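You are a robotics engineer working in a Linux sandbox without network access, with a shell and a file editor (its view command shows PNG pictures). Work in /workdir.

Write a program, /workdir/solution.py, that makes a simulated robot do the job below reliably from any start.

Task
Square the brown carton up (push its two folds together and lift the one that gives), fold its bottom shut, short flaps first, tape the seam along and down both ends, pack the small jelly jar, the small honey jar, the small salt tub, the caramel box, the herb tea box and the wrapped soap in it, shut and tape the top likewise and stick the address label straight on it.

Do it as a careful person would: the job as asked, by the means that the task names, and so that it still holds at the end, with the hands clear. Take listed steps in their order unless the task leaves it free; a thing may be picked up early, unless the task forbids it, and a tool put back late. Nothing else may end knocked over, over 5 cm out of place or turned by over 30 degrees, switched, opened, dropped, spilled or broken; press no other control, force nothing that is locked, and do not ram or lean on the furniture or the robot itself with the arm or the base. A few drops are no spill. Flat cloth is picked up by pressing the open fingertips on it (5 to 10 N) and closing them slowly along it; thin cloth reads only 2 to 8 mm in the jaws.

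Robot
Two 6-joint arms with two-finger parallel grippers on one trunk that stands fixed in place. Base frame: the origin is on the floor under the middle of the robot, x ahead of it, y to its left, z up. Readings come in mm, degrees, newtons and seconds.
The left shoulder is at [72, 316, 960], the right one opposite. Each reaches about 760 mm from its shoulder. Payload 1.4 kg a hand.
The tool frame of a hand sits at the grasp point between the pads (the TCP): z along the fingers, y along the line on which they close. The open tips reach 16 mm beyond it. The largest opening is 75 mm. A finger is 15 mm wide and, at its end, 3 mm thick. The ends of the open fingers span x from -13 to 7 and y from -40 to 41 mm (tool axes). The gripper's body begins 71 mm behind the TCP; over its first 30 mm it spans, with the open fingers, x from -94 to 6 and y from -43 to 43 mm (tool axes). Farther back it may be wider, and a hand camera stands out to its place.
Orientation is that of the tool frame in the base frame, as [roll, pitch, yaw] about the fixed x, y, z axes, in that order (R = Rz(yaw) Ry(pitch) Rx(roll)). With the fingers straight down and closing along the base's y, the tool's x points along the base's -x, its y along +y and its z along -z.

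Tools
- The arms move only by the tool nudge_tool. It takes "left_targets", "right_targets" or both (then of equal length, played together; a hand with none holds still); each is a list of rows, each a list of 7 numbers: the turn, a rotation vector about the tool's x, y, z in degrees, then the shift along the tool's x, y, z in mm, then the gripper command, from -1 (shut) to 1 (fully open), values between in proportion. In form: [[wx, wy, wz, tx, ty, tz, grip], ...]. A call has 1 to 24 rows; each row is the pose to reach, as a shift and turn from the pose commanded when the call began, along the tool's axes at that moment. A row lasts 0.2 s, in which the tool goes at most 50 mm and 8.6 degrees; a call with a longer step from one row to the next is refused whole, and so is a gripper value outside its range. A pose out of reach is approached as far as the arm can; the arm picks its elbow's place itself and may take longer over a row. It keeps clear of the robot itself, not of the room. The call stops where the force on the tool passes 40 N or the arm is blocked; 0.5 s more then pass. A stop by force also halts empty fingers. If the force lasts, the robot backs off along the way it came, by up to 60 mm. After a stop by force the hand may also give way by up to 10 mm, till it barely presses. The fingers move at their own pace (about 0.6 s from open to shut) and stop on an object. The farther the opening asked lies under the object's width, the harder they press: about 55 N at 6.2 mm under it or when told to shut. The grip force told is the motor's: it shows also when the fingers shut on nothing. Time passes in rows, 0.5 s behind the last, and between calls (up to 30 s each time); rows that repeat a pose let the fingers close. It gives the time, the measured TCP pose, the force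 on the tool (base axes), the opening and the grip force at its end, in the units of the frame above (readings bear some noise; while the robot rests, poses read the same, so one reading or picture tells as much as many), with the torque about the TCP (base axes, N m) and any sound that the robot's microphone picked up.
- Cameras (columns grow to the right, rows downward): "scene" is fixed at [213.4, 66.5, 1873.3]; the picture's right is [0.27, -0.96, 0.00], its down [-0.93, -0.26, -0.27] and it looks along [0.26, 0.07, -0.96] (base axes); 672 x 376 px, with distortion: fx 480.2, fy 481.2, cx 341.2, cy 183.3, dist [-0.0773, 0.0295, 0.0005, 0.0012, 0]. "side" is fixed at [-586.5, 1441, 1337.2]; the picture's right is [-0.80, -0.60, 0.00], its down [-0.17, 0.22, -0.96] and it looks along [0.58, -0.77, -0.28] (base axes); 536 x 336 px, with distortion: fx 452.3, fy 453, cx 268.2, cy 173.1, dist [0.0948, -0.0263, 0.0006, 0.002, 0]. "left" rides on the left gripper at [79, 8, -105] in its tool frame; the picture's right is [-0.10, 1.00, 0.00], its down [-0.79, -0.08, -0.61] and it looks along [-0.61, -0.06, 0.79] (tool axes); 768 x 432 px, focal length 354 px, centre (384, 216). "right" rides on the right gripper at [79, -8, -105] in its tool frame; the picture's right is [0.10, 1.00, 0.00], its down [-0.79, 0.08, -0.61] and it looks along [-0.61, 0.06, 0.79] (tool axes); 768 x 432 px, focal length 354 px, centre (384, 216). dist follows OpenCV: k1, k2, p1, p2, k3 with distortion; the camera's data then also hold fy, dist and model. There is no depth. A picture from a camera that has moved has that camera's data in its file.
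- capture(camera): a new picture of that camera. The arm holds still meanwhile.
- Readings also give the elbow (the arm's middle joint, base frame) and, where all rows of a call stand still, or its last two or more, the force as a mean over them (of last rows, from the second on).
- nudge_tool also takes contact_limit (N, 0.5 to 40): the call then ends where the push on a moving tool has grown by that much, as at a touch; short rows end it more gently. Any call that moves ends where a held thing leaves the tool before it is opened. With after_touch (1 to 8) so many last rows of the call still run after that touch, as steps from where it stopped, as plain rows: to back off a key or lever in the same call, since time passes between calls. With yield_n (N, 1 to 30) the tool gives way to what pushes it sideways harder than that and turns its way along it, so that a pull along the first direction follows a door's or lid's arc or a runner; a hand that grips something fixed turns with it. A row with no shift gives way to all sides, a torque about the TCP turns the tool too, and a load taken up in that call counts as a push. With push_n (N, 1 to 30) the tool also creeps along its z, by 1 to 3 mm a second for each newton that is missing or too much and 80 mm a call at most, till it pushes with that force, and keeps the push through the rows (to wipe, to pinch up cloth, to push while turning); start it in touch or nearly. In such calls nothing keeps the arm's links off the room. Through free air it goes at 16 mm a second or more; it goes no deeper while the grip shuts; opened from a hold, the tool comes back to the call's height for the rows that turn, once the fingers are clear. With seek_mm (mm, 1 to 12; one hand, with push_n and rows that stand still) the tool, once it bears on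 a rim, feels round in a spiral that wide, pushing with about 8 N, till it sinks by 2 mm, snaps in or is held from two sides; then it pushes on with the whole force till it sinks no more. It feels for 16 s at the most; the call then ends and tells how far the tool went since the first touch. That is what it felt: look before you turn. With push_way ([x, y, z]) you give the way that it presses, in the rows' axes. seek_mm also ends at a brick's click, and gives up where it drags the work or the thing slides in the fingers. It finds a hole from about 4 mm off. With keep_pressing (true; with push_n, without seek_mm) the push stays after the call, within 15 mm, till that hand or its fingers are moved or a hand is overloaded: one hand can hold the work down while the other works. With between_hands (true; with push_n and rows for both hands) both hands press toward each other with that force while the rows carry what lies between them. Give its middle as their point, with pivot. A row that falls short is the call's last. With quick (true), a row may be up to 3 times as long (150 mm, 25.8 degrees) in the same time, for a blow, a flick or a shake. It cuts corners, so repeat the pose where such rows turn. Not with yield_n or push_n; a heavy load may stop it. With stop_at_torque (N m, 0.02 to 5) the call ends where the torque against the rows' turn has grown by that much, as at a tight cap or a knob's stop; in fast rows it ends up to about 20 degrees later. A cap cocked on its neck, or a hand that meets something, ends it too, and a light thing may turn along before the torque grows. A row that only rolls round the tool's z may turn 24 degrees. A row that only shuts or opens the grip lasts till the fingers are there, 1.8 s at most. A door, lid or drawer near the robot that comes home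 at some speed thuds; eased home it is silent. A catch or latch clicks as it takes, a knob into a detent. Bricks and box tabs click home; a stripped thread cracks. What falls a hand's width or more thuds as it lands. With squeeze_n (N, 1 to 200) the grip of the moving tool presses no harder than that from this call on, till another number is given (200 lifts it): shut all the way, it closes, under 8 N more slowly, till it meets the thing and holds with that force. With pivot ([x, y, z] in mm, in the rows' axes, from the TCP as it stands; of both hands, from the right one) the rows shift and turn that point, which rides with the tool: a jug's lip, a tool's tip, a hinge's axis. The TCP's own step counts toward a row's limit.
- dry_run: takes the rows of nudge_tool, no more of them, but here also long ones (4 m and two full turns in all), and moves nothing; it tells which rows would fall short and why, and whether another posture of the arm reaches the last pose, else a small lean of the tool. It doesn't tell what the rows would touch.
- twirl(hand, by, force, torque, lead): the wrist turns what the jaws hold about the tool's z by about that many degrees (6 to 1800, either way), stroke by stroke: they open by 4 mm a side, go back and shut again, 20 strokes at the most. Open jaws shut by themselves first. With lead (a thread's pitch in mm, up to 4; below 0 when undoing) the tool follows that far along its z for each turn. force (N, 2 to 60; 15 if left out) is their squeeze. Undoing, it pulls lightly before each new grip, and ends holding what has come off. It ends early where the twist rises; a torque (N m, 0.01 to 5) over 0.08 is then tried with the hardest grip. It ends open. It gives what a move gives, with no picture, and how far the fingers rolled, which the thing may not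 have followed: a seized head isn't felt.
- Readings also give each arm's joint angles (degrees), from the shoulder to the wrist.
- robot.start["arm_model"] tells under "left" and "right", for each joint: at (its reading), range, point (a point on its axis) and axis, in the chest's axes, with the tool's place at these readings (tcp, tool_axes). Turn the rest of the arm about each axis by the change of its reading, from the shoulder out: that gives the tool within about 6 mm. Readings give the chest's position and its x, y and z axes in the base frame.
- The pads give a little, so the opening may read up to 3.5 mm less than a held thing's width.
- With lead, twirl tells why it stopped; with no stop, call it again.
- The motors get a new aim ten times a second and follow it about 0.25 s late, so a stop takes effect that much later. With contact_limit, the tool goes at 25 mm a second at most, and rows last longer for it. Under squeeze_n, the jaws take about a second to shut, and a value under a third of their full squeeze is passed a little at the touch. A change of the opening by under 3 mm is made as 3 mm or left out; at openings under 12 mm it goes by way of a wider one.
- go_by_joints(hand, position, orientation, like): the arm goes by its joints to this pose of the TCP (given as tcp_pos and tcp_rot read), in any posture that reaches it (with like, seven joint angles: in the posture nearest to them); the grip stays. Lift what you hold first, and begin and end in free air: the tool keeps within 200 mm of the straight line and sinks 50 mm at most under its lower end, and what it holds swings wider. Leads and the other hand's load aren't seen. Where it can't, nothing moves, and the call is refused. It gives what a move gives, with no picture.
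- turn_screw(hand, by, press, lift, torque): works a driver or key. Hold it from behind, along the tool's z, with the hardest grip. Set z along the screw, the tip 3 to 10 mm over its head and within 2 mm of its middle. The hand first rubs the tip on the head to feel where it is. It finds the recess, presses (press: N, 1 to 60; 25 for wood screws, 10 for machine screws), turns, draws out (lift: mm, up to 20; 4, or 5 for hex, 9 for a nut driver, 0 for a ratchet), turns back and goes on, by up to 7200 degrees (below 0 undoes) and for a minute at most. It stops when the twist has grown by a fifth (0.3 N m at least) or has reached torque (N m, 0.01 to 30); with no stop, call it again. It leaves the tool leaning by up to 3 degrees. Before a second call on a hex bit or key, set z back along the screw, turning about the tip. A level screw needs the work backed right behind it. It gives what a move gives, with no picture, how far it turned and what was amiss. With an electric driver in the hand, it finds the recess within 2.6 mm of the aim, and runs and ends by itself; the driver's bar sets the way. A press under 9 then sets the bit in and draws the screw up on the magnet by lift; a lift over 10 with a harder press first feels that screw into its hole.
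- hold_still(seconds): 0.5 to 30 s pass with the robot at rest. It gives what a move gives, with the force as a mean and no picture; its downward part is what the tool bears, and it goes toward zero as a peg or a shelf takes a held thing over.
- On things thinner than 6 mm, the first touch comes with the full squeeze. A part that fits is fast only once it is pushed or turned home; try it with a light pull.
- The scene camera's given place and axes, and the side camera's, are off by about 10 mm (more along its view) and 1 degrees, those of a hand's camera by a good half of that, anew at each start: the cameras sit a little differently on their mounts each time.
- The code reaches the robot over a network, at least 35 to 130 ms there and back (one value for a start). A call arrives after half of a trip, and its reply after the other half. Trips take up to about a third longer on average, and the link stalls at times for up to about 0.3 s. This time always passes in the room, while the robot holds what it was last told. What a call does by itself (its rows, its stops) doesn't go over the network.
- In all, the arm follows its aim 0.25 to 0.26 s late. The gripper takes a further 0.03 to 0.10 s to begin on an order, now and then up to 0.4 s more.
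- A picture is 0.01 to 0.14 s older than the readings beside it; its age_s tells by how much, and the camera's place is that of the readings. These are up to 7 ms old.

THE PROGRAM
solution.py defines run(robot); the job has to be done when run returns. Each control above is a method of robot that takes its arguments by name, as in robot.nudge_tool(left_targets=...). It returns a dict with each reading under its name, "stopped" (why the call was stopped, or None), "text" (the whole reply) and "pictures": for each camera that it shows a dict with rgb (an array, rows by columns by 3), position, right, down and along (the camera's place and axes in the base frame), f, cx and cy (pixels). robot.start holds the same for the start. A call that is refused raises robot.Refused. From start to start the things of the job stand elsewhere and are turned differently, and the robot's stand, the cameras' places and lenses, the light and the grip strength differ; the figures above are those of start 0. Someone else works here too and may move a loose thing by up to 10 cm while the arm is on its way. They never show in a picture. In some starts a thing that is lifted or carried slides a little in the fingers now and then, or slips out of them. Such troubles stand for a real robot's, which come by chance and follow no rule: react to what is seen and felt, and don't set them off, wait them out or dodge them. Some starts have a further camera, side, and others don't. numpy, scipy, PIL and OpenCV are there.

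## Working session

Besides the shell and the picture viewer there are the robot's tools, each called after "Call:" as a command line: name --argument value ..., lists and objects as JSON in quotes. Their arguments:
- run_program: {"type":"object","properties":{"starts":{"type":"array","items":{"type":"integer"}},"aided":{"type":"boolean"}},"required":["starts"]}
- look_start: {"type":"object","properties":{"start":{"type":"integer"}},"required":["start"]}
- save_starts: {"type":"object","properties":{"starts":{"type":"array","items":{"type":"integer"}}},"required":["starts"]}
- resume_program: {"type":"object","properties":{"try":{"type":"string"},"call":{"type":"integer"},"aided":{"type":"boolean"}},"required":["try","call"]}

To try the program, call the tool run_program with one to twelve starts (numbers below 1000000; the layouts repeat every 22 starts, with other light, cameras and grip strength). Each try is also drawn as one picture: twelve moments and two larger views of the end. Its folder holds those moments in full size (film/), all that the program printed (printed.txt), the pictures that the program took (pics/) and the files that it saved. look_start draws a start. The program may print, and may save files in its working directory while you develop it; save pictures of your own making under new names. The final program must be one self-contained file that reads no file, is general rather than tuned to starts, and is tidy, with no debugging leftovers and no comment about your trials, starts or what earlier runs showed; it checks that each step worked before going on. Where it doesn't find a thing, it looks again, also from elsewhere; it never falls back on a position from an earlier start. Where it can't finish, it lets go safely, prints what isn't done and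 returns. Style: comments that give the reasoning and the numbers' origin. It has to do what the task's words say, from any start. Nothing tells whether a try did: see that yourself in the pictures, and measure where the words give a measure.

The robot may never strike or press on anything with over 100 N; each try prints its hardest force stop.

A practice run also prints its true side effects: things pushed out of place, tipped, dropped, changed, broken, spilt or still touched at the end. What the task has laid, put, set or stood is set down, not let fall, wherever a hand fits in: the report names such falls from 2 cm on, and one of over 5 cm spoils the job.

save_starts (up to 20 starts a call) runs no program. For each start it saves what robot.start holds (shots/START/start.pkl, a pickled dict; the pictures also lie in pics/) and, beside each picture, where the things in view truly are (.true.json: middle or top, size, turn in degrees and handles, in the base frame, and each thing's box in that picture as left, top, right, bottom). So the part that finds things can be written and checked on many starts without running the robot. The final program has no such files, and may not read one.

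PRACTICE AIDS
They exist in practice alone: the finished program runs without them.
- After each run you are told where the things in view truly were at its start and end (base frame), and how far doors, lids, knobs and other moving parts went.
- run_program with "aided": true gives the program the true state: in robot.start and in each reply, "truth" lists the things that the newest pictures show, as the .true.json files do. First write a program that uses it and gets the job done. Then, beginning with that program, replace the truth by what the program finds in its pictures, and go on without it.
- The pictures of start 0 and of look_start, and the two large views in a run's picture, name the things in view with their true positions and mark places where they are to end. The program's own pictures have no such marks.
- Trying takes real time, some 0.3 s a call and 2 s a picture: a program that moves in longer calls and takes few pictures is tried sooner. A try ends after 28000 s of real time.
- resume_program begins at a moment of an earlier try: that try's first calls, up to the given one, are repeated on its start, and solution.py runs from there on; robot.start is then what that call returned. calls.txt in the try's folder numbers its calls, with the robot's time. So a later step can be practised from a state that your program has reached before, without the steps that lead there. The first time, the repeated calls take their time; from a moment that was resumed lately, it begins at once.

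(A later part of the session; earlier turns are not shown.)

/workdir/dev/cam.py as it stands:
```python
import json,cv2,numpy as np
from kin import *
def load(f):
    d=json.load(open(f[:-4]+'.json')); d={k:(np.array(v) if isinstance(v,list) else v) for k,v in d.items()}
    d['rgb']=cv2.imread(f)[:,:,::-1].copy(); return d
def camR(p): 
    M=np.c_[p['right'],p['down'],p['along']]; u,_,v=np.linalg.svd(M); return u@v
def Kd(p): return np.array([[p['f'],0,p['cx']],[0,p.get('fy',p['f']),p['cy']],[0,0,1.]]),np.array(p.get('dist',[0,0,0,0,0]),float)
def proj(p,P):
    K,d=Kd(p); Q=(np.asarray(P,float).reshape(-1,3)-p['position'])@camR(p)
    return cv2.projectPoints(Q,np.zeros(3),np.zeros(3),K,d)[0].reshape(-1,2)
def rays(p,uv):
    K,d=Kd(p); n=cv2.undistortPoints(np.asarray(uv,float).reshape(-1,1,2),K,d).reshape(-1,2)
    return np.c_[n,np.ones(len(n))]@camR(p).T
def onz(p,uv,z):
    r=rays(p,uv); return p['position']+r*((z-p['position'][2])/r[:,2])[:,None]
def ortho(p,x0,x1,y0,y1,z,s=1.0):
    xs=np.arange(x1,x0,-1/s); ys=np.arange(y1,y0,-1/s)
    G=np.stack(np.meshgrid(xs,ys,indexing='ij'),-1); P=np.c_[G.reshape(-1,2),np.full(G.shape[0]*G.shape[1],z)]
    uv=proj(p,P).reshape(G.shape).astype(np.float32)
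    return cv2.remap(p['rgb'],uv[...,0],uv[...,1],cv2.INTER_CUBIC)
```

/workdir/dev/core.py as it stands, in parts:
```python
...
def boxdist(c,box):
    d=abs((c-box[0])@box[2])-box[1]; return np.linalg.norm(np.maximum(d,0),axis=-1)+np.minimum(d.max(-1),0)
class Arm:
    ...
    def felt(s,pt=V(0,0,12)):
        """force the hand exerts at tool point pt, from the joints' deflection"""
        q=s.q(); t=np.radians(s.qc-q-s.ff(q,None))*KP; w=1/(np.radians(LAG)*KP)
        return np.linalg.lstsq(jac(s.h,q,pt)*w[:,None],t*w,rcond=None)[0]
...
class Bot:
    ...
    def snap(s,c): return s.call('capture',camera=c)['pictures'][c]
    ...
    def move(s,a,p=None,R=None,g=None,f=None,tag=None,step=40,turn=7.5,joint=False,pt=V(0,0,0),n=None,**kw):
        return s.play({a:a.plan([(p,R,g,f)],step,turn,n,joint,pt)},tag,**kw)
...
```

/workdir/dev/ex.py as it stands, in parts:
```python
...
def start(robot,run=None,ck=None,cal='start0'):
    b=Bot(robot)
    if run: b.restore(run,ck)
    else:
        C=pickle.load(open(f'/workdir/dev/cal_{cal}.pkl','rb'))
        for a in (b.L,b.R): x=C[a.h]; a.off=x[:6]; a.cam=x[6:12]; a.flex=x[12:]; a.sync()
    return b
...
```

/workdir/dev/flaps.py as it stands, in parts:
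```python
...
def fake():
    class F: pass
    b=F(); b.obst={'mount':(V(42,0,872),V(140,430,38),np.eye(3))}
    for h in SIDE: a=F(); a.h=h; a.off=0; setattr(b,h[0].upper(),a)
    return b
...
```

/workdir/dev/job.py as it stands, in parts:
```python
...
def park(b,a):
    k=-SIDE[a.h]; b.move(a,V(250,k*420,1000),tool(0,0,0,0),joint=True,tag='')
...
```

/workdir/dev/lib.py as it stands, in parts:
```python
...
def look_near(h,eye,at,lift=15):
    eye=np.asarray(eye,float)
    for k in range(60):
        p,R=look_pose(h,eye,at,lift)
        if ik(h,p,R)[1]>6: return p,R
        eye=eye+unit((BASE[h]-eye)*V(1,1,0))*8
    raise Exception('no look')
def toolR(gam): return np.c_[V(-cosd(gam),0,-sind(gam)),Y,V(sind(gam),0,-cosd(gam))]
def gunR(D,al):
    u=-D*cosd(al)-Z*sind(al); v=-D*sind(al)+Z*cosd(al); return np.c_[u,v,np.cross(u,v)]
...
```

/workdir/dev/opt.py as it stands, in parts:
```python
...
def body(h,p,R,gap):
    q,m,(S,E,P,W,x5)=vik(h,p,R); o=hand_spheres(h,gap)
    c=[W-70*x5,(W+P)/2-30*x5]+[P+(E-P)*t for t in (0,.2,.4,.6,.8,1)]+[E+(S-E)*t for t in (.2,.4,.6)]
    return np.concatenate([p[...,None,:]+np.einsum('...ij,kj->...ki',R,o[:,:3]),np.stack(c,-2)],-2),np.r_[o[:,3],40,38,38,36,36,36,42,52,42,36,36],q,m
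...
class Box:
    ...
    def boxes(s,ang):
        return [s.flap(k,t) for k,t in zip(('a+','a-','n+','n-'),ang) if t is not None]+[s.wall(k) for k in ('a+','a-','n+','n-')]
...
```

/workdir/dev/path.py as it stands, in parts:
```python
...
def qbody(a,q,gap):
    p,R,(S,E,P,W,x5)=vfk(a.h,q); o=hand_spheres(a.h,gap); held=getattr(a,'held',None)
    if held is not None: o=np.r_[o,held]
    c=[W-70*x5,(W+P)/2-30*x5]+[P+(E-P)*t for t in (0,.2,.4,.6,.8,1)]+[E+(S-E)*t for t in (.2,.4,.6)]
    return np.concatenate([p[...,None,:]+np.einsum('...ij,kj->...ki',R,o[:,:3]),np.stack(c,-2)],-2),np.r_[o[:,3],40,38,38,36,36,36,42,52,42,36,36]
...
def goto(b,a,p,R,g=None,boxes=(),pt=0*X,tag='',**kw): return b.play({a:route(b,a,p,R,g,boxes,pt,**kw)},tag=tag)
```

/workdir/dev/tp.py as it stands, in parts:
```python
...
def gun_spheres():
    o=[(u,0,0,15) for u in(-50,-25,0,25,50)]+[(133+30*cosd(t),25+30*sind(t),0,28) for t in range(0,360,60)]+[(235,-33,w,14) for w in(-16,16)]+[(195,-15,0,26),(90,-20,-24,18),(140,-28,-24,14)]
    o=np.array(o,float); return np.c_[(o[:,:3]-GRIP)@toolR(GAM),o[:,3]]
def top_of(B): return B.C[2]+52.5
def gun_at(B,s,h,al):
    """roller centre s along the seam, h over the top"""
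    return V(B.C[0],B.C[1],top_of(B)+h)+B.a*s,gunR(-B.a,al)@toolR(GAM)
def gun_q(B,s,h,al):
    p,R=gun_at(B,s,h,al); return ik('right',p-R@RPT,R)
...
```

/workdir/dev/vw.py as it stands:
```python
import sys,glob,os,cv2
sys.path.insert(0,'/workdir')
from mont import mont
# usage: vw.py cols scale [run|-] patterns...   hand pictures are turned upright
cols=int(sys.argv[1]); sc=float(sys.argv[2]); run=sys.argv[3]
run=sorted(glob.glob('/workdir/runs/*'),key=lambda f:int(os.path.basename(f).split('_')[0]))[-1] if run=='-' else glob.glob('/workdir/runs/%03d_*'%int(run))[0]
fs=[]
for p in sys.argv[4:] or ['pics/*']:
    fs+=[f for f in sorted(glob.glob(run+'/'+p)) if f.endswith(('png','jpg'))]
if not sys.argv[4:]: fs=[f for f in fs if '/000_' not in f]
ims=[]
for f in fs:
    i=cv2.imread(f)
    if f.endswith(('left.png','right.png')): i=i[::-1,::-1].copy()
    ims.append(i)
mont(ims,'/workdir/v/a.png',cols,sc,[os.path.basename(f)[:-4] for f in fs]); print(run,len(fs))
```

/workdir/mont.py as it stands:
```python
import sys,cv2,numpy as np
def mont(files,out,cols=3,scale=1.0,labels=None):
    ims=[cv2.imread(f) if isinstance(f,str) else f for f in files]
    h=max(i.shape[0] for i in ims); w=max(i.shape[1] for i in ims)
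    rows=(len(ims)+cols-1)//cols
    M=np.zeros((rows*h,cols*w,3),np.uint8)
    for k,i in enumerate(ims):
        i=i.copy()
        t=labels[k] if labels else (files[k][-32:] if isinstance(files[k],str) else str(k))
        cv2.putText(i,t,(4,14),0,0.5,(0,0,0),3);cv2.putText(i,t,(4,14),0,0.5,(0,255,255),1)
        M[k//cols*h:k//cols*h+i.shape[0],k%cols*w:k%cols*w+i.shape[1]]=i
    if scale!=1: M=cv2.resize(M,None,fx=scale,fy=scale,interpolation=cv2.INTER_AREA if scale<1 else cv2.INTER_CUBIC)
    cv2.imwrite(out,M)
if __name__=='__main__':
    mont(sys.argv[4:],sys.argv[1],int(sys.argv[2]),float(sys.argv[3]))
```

View /workdir/v/a.png

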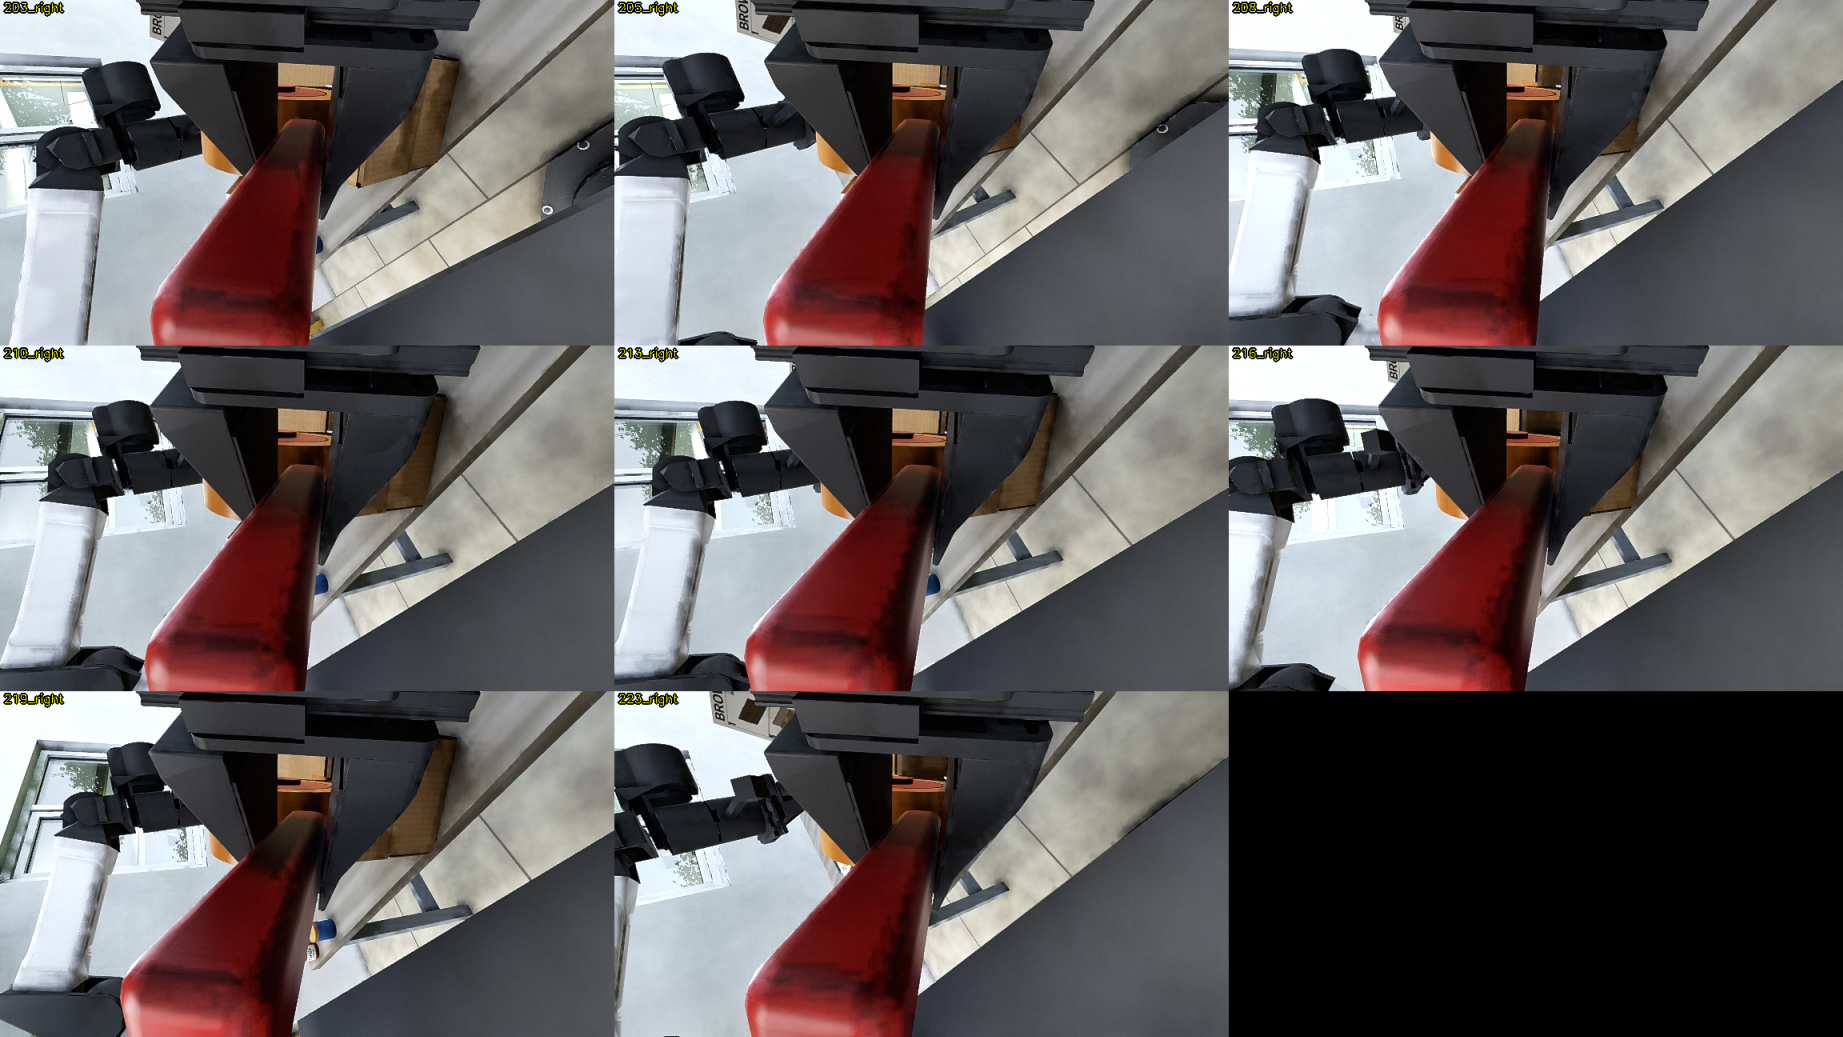

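View /workdir/runs/053_start17/film.png

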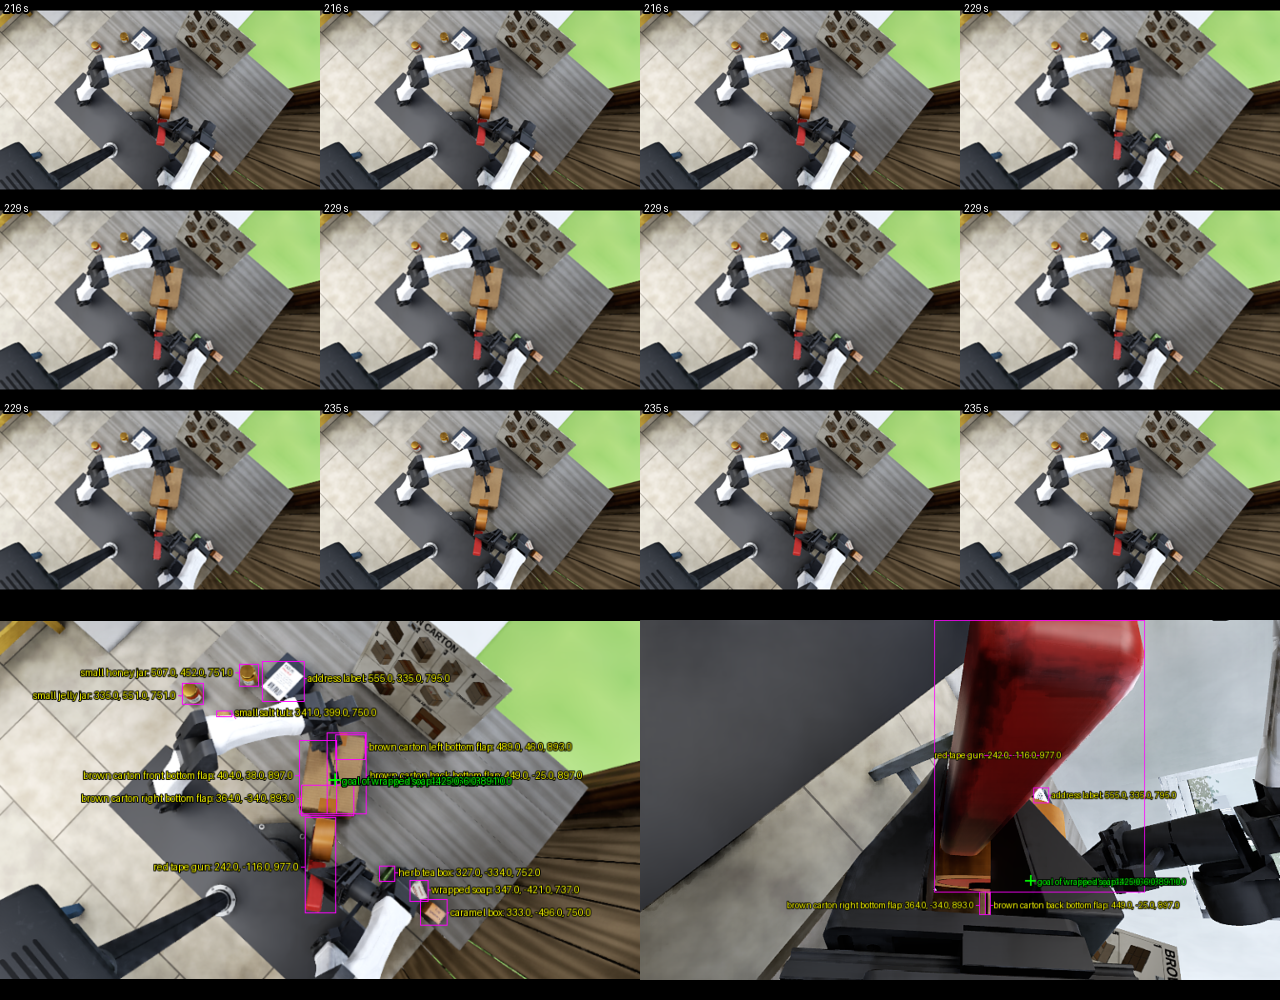

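```bash
cd /workdir
cat > /tmp/s.py <<'E'
import sys; sys.path.insert(0,'/workdir/dev')
from tp import *
b=fake()
def TR(gam,flip): return toolR(gam)@(rot(Z,180) if flip else np.eye(3))
def margin(C,Az,gam,flip,u0,steps):
    B=Box(C,Az); T=TR(gam,flip); g=V(u0,0,-8); P=[];Rs=[]
    for s,h,al in steps:
        G_=gunR(-B.a,al); P.append(V(C[0],C[1],top_of(B)+h)+B.a*s-G_@(ROLLER-g)); Rs.append(G_@T)
    c,r,q,m=body('right',np.array(P),np.array(Rs),24)
    cl=(boxdist(c,b.obst['mount'])-r).min(-1)
    v=np.minimum(m,cl-10); i=v.argmin()
    return v[i],i,('m' if cl[i]-10<m[i] else int(np.minimum(q[i]-QLO,QHI-q[i]).argmin()+1) if np.minimum(q[i]-QLO,QHI-q[i]).min()<m[i]+.01 else 'r')
steps=[(140,-55,100),(122,8,95),(0,12,80),(-122,8,45),(-135,-60,32),(-130,-60,56)]
for z in(846,775):
  for gam in(0,10,20,30):
    print('z',z,'gam',gam)
    for x in(420,460,500,540):
      for y in(-60,0,60):
        o=[(Az,)+margin(V(x,y,z),Az,gam,1,45,steps) for Az in range(-90,0,10)]
        o=[v for v in o if v[1]>8]
        if o: print('  ',x,y,' '.join(f'{a}:{m:.0f}({i}{w})' for a,m,i,w in o))
E
python3 /tmp/s.py
```

```text
z 846 gam 0
   420 -60 -90:10(4r) -80:23(03) -70:30(45) -60:18(4m)
   420 0 -70:29(45) -60:18(4m)
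   420 60 -60:18(4m)
   460 -60 -80:28(45) -70:32(4m) -60:31(44) -50:23(44) -40:14(4m) -30:10(44)
   460 0 -70:30(4r) -60:32(4m) -50:25(4m) -40:14(4m) -30:13(4m) -20:10(44)
   460 60 -60:28(4r) -50:25(4m) -40:14(4m) -30:13(4m) -20:13(4m)
   500 -60 -80:24(4r) -70:38(04) -60:32(4m) -50:24(44) -40:17(44) -30:11(44)
   500 0 -70:23(4r) -60:33(4m) -50:32(44) -40:24(44) -30:17(44)
   500 60 -60:23(4r) -50:32(4m) -40:32(44) -30:19(4m)
   540 -60 -80:12(4r) -70:41(04) -60:35(44) -50:26(44) -40:19(44)
   540 0 -70:14(4r) -60:41(4m) -50:33(4m) -40:25(44)
   540 60 -60:16(4r) -50:33(4m) -40:29(0r)
z 846 gam 10
   420 -60 -80:16(45) -70:22(45) -60:13(4m)
   420 0 -70:16(4r) -60:13(4m)
   420 60 -60:13(4m)
   460 -60 -80:13(4r) -70:26(45) -60:32(45) -50:28(4m) -40:17(4m) -30:13(4m) -20:11(0r)
   460 0 -70:10(4r) -60:31(45) -50:28(4m) -40:17(4m) -30:13(4m) -20:10(0r)
   460 60 -60:9(4r) -50:28(4m) -40:17(4m) -30:13(4m)
   500 -60 -70:30(45) -60:37(45) -50:39(44) -40:31(44) -30:15(0r)
   500 0 -60:35(45) -50:43(45) -40:33(4m) -30:14(0r)
   500 60 -50:40(4r) -40:33(1r)
   540 -60 -70:31(4r) -60:41(45) -50:40(1r) -40:19(0r)
   540 0 -60:33(4r) -50:38(1r) -40:18(1r)
   540 60 -50:34(1r) -40:11(1r)
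z 846 gam 20
   420 -60 -70:16(45) -60:15(4m) -50:13(4m) -40:13(4m) -30:13(4m)
   420 0 -60:15(4m) -50:13(4m) -40:13(4m) -30:13(4m) -20:9(0r)
   420 60 -50:13(4m) -40:13(4m) -30:13(4m)
   460 -60 -70:19(45) -60:25(45) -50:22(4m) -40:16(4m) -30:14(4m)
   460 0 -60:24(45) -50:22(4m) -40:16(4m) -30:14(4m)
   460 60 -50:22(4m) -40:16(4m)
   500 -60 -70:17(4r) -60:29(45) -50:36(45) -40:18(1r)
   500 0 -60:20(4r) -50:34(45) -40:17(1r)
   500 60 -50:23(3r) -40:10(1r)
   540 -60 -60:33(45) -50:21(1r)
   540 0 -60:14(4r) -50:19(1r)
   540 60 -50:12(1r)
z 846 gam 30
   420 -60 -60:17(45) -50:21(45) -40:25(4m) -30:10(1r)
   420 0 -50:21(45) -40:25(4m) -30:9(1r)
   420 60 -40:25(4m)
   460 -60 -60:20(45) -50:25(45) -40:13(1r)
   460 0 -50:24(45) -40:12(1r)
   500 -60 -60:23(45) -50:16(1r)
   500 0 -50:13(1r)
   540 -60 -60:17(1r)
z 775 gam 0
   500 -60 -80:17(04)
   540 -60 -80:12(4r) -70:21(4m)
   540 0 -70:13(4r)
z 775 gam 10
   460 -60 -80:16(4r)
   540 -60 -70:32(4r)
z 775 gam 20
   500 -60 -70:22(4r)
   540 -60 -70:13(4r) -60:24(4m)
   540 0 -60:19(4r)
z 775 gam 30
   500 -60 -60:14(4m)
   540 -60 -60:26(45) -50:13(4m)
   540 0 -50:13(4m)
```

```bash
cd /workdir; cat > /tmp/s2.py <<'E'
import sys; sys.path.insert(0,'/workdir/dev')
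from tp import *
b=fake(); b.R.held=gun_spheres(); B=Box(V(425,6,846),33+180)
n,A,(mem,obst)=pickle.load(open('/workdir/runs/051_start17/back.ck','rb'))
lc=qbody(b.L,ik('left',*A[0]['aim'])[0],0)
for s,h in((150,-50),(126,-50),(126,0)):
    for al in range(85,150,10):
        q,m=gun_q(B,s,h,al); c,r=qbody(b.R,q,24); print(s,h,al,q,round(m),(boxdist(c,b.obst['mount'])-r).min().round(),(np.linalg.norm(c[:,None]-lc[0],axis=-1)-r[:,None]-lc[1]).min().round())
E
python3 /tmp/s2.py
```

```text
150 -50 85 [ 67.3  37.2  74.3 115.  133.7 -39. ] -27 35.0 24.0
150 -50 95 [ 71.2  29.4  87.6 108.1 135.  -29.4] -20 16.0 56.0
150 -50 105 [ 75.6  24.   98.9 102.7 136.4 -18.3] -15 2.0 90.0
150 -50 115 [ 80.6  20.9 108.5  98.2 137.7  -5.7] -10 -13.0 126.0
150 -50 125 [ 85.8  20.7 116.4  94.4 138.8   8.1] -6 -25.0 159.0
150 -50 135 [ 90.8  23.7 122.5  90.8 139.5  22.8] -3 -30.0 165.0
150 -50 145 [ 95.3  29.9 126.2  87.4 139.9  37.9] 1 -56.0 165.0
126 -50 85 [ 65.4  42.   65.9 117.2 135.1 -41. ] -29 52.0 7.0
126 -50 95 [ 68.8  33.3  81.2 108.9 136.7 -31.8] -21 35.0 41.0
126 -50 105 [ 72.8  27.2  93.7 102.5 138.4 -21.2] -14 22.0 72.0
126 -50 115 [ 77.2  23.5 104.1  97.3 140.2  -9.2] -9 5.0 106.0
126 -50 125 [ 81.9  22.7 112.7  93.1 141.8   4.2] -5 -5.0 139.0
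126 -50 135 [ 86.4  25.1 119.2  89.5 143.1  18.8] -2 -15.0 151.0
126 -50 145 [ 90.4  30.8 123.4  86.5 144.2  34.2] 2 -55.0 152.0
126 0 85 [ 65.4  42.5  53.8 128.9 135.1 -41. ] -41 82.0 7.0
126 0 95 [ 68.8  32.2  71.6 119.7 136.7 -31.8] -32 63.0 39.0
126 0 105 [ 72.8  24.9  85.4 113.  138.4 -21.2] -25 44.0 66.0
126 0 115 [ 77.2  20.1  97.  107.9 140.2  -9.2] -20 25.0 96.0
126 0 125 [ 81.9  17.9 106.8 103.8 141.8   4.2] -16 12.0 110.0
126 0 135 [ 86.4  18.7 114.8 100.4 143.1  18.8] -12 -6.0 110.0
126 0 145 [ 90.4  22.7 120.8  97.2 144.2  34.2] -9 -11.0 110.0
```

```bash
cd /workdir; tail -3 runs/053_start17/calls.txt | cut -c1-150; cat > solution.py <<'E'
import sys; sys.path.insert(0,'/workdir/dev')
from tp import *
def run(robot):
    b=start(robot,'053_start17','wall'); L,R=b.L,b.R
    B=Box(V(425,6,846),33); o=-B.n*12
    def go(s,h,al,f,step=12,tag=None):
        p,T=gun_at(B,s,h,al); b.move(R,p+o,T,f=f,pt=RPT,step=step,tag=''); print('   ',s,h,al,'roller',((R.p+R.R@RPT-B.C)@np.c_[B.a,B.n,Z]-Z*52).round(),R.felt(RPT)@np.c_[B.a,B.n,Z])
    go(-130,-60,54,B.a*4); go(-150,-50,45,0*X); go(-145,0,42,0*X,25); go(-110,35,35,0*X,25); go(-40,35,20,0*X,25); go(-10,30,11,0*X,25)
    go(-10,12,11,-Z*3); go(-10,12,11,-Z*5); go(-20,12,11,-Z*7); go(-45,12,13,-Z*9); go(-45,40,30,0*X)
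    p,T=gun_at(B,100,60,45); 
    b.move(L,L.aim[0]+Z*40,f=0*X,tag=''); park(b,L)
    b.move(R,p,T,pt=RPT); 
    goto(b,L,*look_near('left',V(215,50,960),V(333,-55,860),18),-1,B.boxes((90,90,90,90))); b.snap('left'); st(b)
E
```

```text
177 232.8 s nudge_tool
178 234.4 s nudge_tool
179 234.5 s capture
```

Call:
resume_program --try "runs/053_start17" --call 173 --aided true

```text
start 17: the program ran to its end; ended at 252 s after 17 calls; force stops 0; side effects: parcel gun is still touched; picture: runs/054_start17/film.png
truly, at the start (base frame, mm): brown carton middle [485.0, 75.0, 722.0], turned -90.0 degrees; small jelly jar middle [433.0, 266.0, 751.0], turned -35.0 degrees; brown carton inside top [440.0, 75.0, 798.0], turned -90.0 degrees; small honey jar middle [507.0, 452.0, 751.0], turned -70.0 degrees; small salt tub middle [341.0, 399.0, 750.0], turned 109.0 degrees; caramel box middle [333.0, -496.0, 750.0], turned 93.0 degrees; herb tea box middle [327.0, -334.0, 752.0], turned -88.0 degrees; wrapped soap middle [347.0, -421.0, 737.0], turned 63.0 degrees; address label middle [555.0, 335.0, 795.0], turned -90.0 degrees; brown carton back bottom flap middle [396.0, -75.0, 731.0], turned to 0.0 degrees (shut 90.0, open 0.0); brown carton left bottom flap middle [400.0, 110.0, 728.0], turned to 0.0 degrees (shut 90.0, open 0.0); brown carton front bottom flap middle [396.0, 75.0, 722.0], turned to 0.0 degrees (shut 90.0, open 0.0); brown carton back wall middle [485.0, -75.0, 731.0], turned to 178.0 degrees (shut 90.0, open 0.0); brown carton left wall middle [485.0, 110.0, 728.0], turned to 2.0 degrees (shut 90.0, open 0.0); label feeder middle [581.0, 335.0, 757.0], turned -90.0 degrees; brown carton back top flap middle [574.0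, -75.0, 731.0], turned to 0.0 degrees (shut 90.0, open 0.0)
truly, at the end (base frame, mm): brown carton middle [382.0, 72.0, 846.0], turned -147.0 degrees; small jelly jar middle [335.0, 551.0, 751.0], turned -34.0 degrees; brown carton inside top [424.0, 8.0, 891.0], turned -147.0 degrees; small honey jar middle [507.0, 452.0, 751.0], turned -70.0 degrees; small salt tub middle [341.0, 399.0, 750.0], turned 109.0 degrees; caramel box middle [333.0, -496.0, 750.0], turned 93.0 degrees; herb tea box middle [327.0, -334.0, 752.0], turned -88.0 degrees; wrapped soap middle [347.0, -421.0, 737.0], turned 63.0 degrees; address label middle [555.0, 335.0, 795.0], turned -90.0 degrees; brown carton right bottom flap middle [363.0, -32.0, 893.0], turned to 90.0 degrees (shut 90.0, open 0.0); brown carton right wall middle [332.0, -53.0, 846.0], turned to 90.9 degrees (shut 90.0, open 0.0); red tape gun middle [449.0, 31.0, 1089.0], turned 34.0 degrees; brown carton front bottom flap middle [403.0, 40.0, 897.0], turned to 90.3 degrees (shut 90.0, open 0.0); brown carton back bottom flap middle [447.0, -23.0, 897.0], turned to 90.1 degrees (shut 90.0, open 0.0); brown carton right top flap middle [331.0, -53.0, 762.0], turned to 0.0 degrees (shut 90.0, open 0.0); brown carton left bottom flap middle [487.0, 48.0, 893.0], turned to 90.0 degrees (shut 90.0, open 0.0)
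truly, parts that move: brown carton back bottom flap turns from 90 (shut) to 0 (open) degrees: 0 at the start, 0 to 90.1 on the way, 90.1 at the end; brown carton left bottom flap turns from 90 (shut) to 0 (open) degrees: 0 at the start, 0 to 90 on the way, 90 at the end; brown carton front bottom flap turns from 90 (shut) to 0 (open) degrees: 0 at the start, 0 to 90.3 on the way, 90.3 at the end; brown carton back wall turns from 90 (shut) to 0 (open) degrees: 178 at the start, 89.1 to 178 on the way, 89.1 at the end; brown carton left wall turns from 90 (shut) to 0 (open) degrees: 2 at the start, 2 to 90.9 on the way, 90.9 at the end; brown carton back top flap turns from 90 (shut) to 0 (open) degrees: 0 at the start, 0 to 0 on the way, 0 at the end; brown carton right bottom flap turns from 90 (shut) to 0 (open) degrees: 90 at the start, 90 to 90 on the way, 90 at the end; brown carton left top flap turns from 90 (shut) to 0 (open) degrees: -0 at the start, -0 to -0 on the way, -0 at the end
  TEXT ['heard: snap']
    -130 -60 54 roller [-129.   -5.  -50.] [ 5.6  1.9 -5.2]
    -150 -50 45 roller [-157.   -8.  -51.] [-0.3 -1.5  1.6]
    -145 0 42 roller [-148.  -13.   -2.] [ 0.7 -0.4  0.4]
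    -110 35 35 roller [-115.  -11.   33.] [ 1.9  1.1 -0.9]
    -40 35 20 roller [-43. -12.  25.] [-2.5 -0.9  2. ]
    -10 30 11 roller [-20.  -5.  25.] [15.4  6.3 -4.6]
  TEXT ['heard: rip']
    -10 12 11 roller [-14. -10.  10.] [ 3.7  1.9 -3.8]
    -10 12 11 roller [-13. -11.   8.] [ 3.4  2.  -5.9]
    -20 12 11 roller [-22. -14.   6.] [-3.3 -1.3 -5.3]
  TEXT ['heard: rip']
    -45 12 13 roller [-46. -16.   4.] [-4.8 -1.9 -5.9]
  TEXT ['heard: rip']
    -45 40 30 roller [-61.  -4.  30.] [ 3.5  1.  -2.4]
  TEXT ['heard: snap']
#187 r p[ 406  11 1119] err[-4 1 3] 1deg felt[ 0.3 0.4 -0.9] gap 21.8
  route l via 0,5 rows 13 clear 38
      c [382, 72, 846] yaw -147.0 tilt 90; cin [424, 8, 891] yaw -147.0 tilt None; bb=90 fb=90 lb=90 rb=90 rt=0 bw=89 rw=91
```

```bash
cd /workdir; python3 dev/vw.py 2 1 - 
```

```text
/workdir/runs/054_start17 3
```

View /workdir/v/a.png

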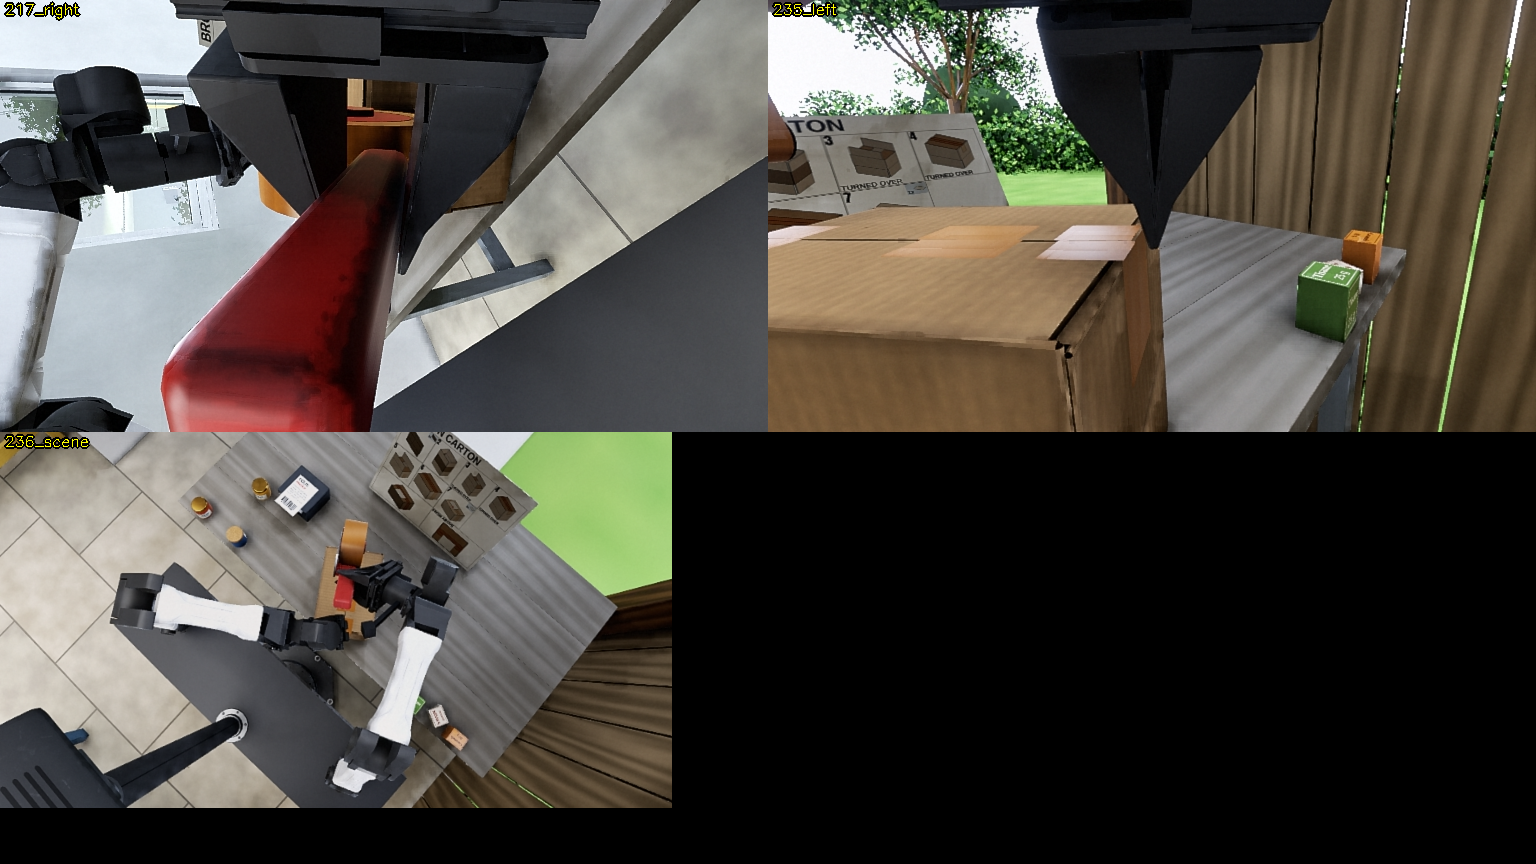

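```bash
cd /workdir
cat > /tmp/s.py <<'E'
import sys; sys.path.insert(0,'/workdir/dev')
from tp import *
b=fake()
def TR(gam,flip): return toolR(gam)@(rot(Z,180) if flip else np.eye(3))
def margin(C,Az,gam,flip,u0,steps):
    B=Box(C,Az); T=TR(gam,flip); g=V(u0,0,-8); P=[];Rs=[]
    for s,h,al in steps:
        G_=gunR(-B.a,al); P.append(V(C[0],C[1],top_of(B)+h)+B.a*s-G_@(ROLLER-g)); Rs.append(G_@T)
    c,r,q,m=body('right',np.array(P),np.array(Rs),24)
    cl=(boxdist(c,b.obst['mount'])-r).min(-1)
    v=np.minimum(m,cl-10); i=v.argmin()
    return v[i],i,('m' if cl[i]-10<m[i] else int(np.minimum(q[i]-QLO,QHI-q[i]).argmin()+1) if np.minimum(q[i]-QLO,QHI-q[i]).min()<m[i]+.01 else 'r')
steps=[(145,-55,95),(122,8,92),(0,12,80),(-122,8,50),(-135,-55,38),(-130,-55,56)]
if __name__=='__main__':
 for z in(775,):
  for gam in(0,10,20,30):
    print('z',z,'gam',gam)
    for x in(420,460,500,540):
      for y in(-150,-100,-50,0,50):
        o=[(Az,)+margin(V(x,y,z),Az,gam,1,45,steps) for Az in range(-120,0,10)]
        o=[v for v in o if v[1]>8]
        if o: print('  ',x,y,' '.join(f'{a}:{m:.0f}({i}{w})' for a,m,i,w in o))
E
python3 /tmp/s.py; python3 dev/lay.py
```

```text
z 775 gam 0
   420 -150 -90:8(03)
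   420 -50 -90:8(03)
   460 -150 -100:9(03) -90:14(04)
   460 -100 -90:13(04)
   500 -150 -100:14(04) -90:16(04) -80:19(04)
   500 -100 -90:16(04) -80:19(04)
   500 -50 -80:19(04)
   540 -150 -90:19(04) -80:23(04) -70:22(44)
   540 -100 -90:9(4r) -80:23(04) -70:27(04)
   540 -50 -80:16(4r) -70:27(04)
   540 0 -70:23(4r)
   540 50 -60:8(4m)
z 775 gam 10
   420 -150 -100:8(03) -90:15(03) -80:18(4m)
   420 -100 -90:13(45) -80:18(4m)
   420 -50 -80:17(45)
   460 -150 -100:13(4r) -90:19(45) -80:25(45) -70:14(4m)
   460 -100 -90:17(45) -80:23(45) -70:14(4m)
   460 -50 -80:20(4r) -70:14(4m)
   460 0 -70:14(4m)
   500 -150 -90:23(45) -80:29(45) -70:25(4m) -60:13(4m)
   500 -100 -80:27(45) -70:27(4m) -60:14(4m)
   500 -50 -80:9(4r) -70:29(4m) -60:14(4m)
   500 0 -70:16(4r) -60:14(4m)
   500 50 -60:14(4m)
   540 -150 -90:20(4r) -80:33(45) -70:40(44) -60:21(4m) -50:11(4m) -40:9(4m)
   540 -100 -80:28(4r) -70:38(45) -60:23(4m) -50:12(4m) -40:9(4m)
   540 -50 -70:34(4r) -60:25(4m) -50:13(4m) -40:9(4m)
   540 0 -60:27(4m) -50:13(4m) -40:9(4m)
   540 50 -60:14(4r) -50:14(4m) -40:9(4m)
z 775 gam 20
   420 -150 -90:13(45) -80:17(45) -70:10(4m)
   420 -100 -80:15(45) -70:10(4m)
   420 -50 -70:10(4m)
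   460 -150 -90:15(45) -80:20(45) -70:25(45) -60:17(4m)
   460 -100 -80:18(45) -70:23(45) -60:17(4m)
   460 -50 -70:22(45) -60:17(4m)
   460 0 -60:17(4m)
   500 -150 -80:23(45) -70:29(45) -60:29(4m) -50:22(4m) -40:14(4m)
   500 -100 -80:16(4r) -70:27(45) -60:29(4m) -50:22(4m) -40:14(4m)
   500 -50 -70:24(4r) -60:29(4m) -50:22(4m) -40:14(4m)
   500 0 -60:29(4m) -50:22(4m) -40:14(4m)
   500 50 -50:22(4m) -40:14(4m)
   540 -150 -80:27(45) -70:33(45) -60:40(45) -50:31(4m) -40:12(0r)
   540 -100 -70:31(45) -60:38(45) -50:31(4m) -40:18(0r)
   540 -50 -70:15(4r) -60:36(45) -50:31(4m) -40:20(0r)
   540 0 -60:25(4r) -50:31(4m) -40:19(0r)
   540 50 -50:31(4m) -40:15(0r)
z 775 gam 30
   420 -150 -80:17(45)
   460 -150 -80:18(4r) -70:22(45) -60:15(4m)
   460 -100 -70:21(45) -60:15(4m)
   460 -50 -60:15(4m)
   500 -150 -80:12(4r) -70:25(45) -60:30(45) -50:27(4m) -40:11(4m)
   500 -100 -70:23(45) -60:28(45) -50:27(4m) -40:11(4m)
   500 -50 -60:27(45) -50:27(4m) -40:11(4m)
   500 0 -50:27(4m) -40:11(4m)
   500 50 -50:17(4r) -40:11(4m)
   540 -150 -70:28(45) -60:34(45) -50:19(0r)
   540 -100 -70:18(4r) -60:32(45) -50:23(1r)
   540 -50 -60:30(4r) -50:24(1r)
   540 0 -50:21(1r)
   540 50 -50:11(4r)
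```

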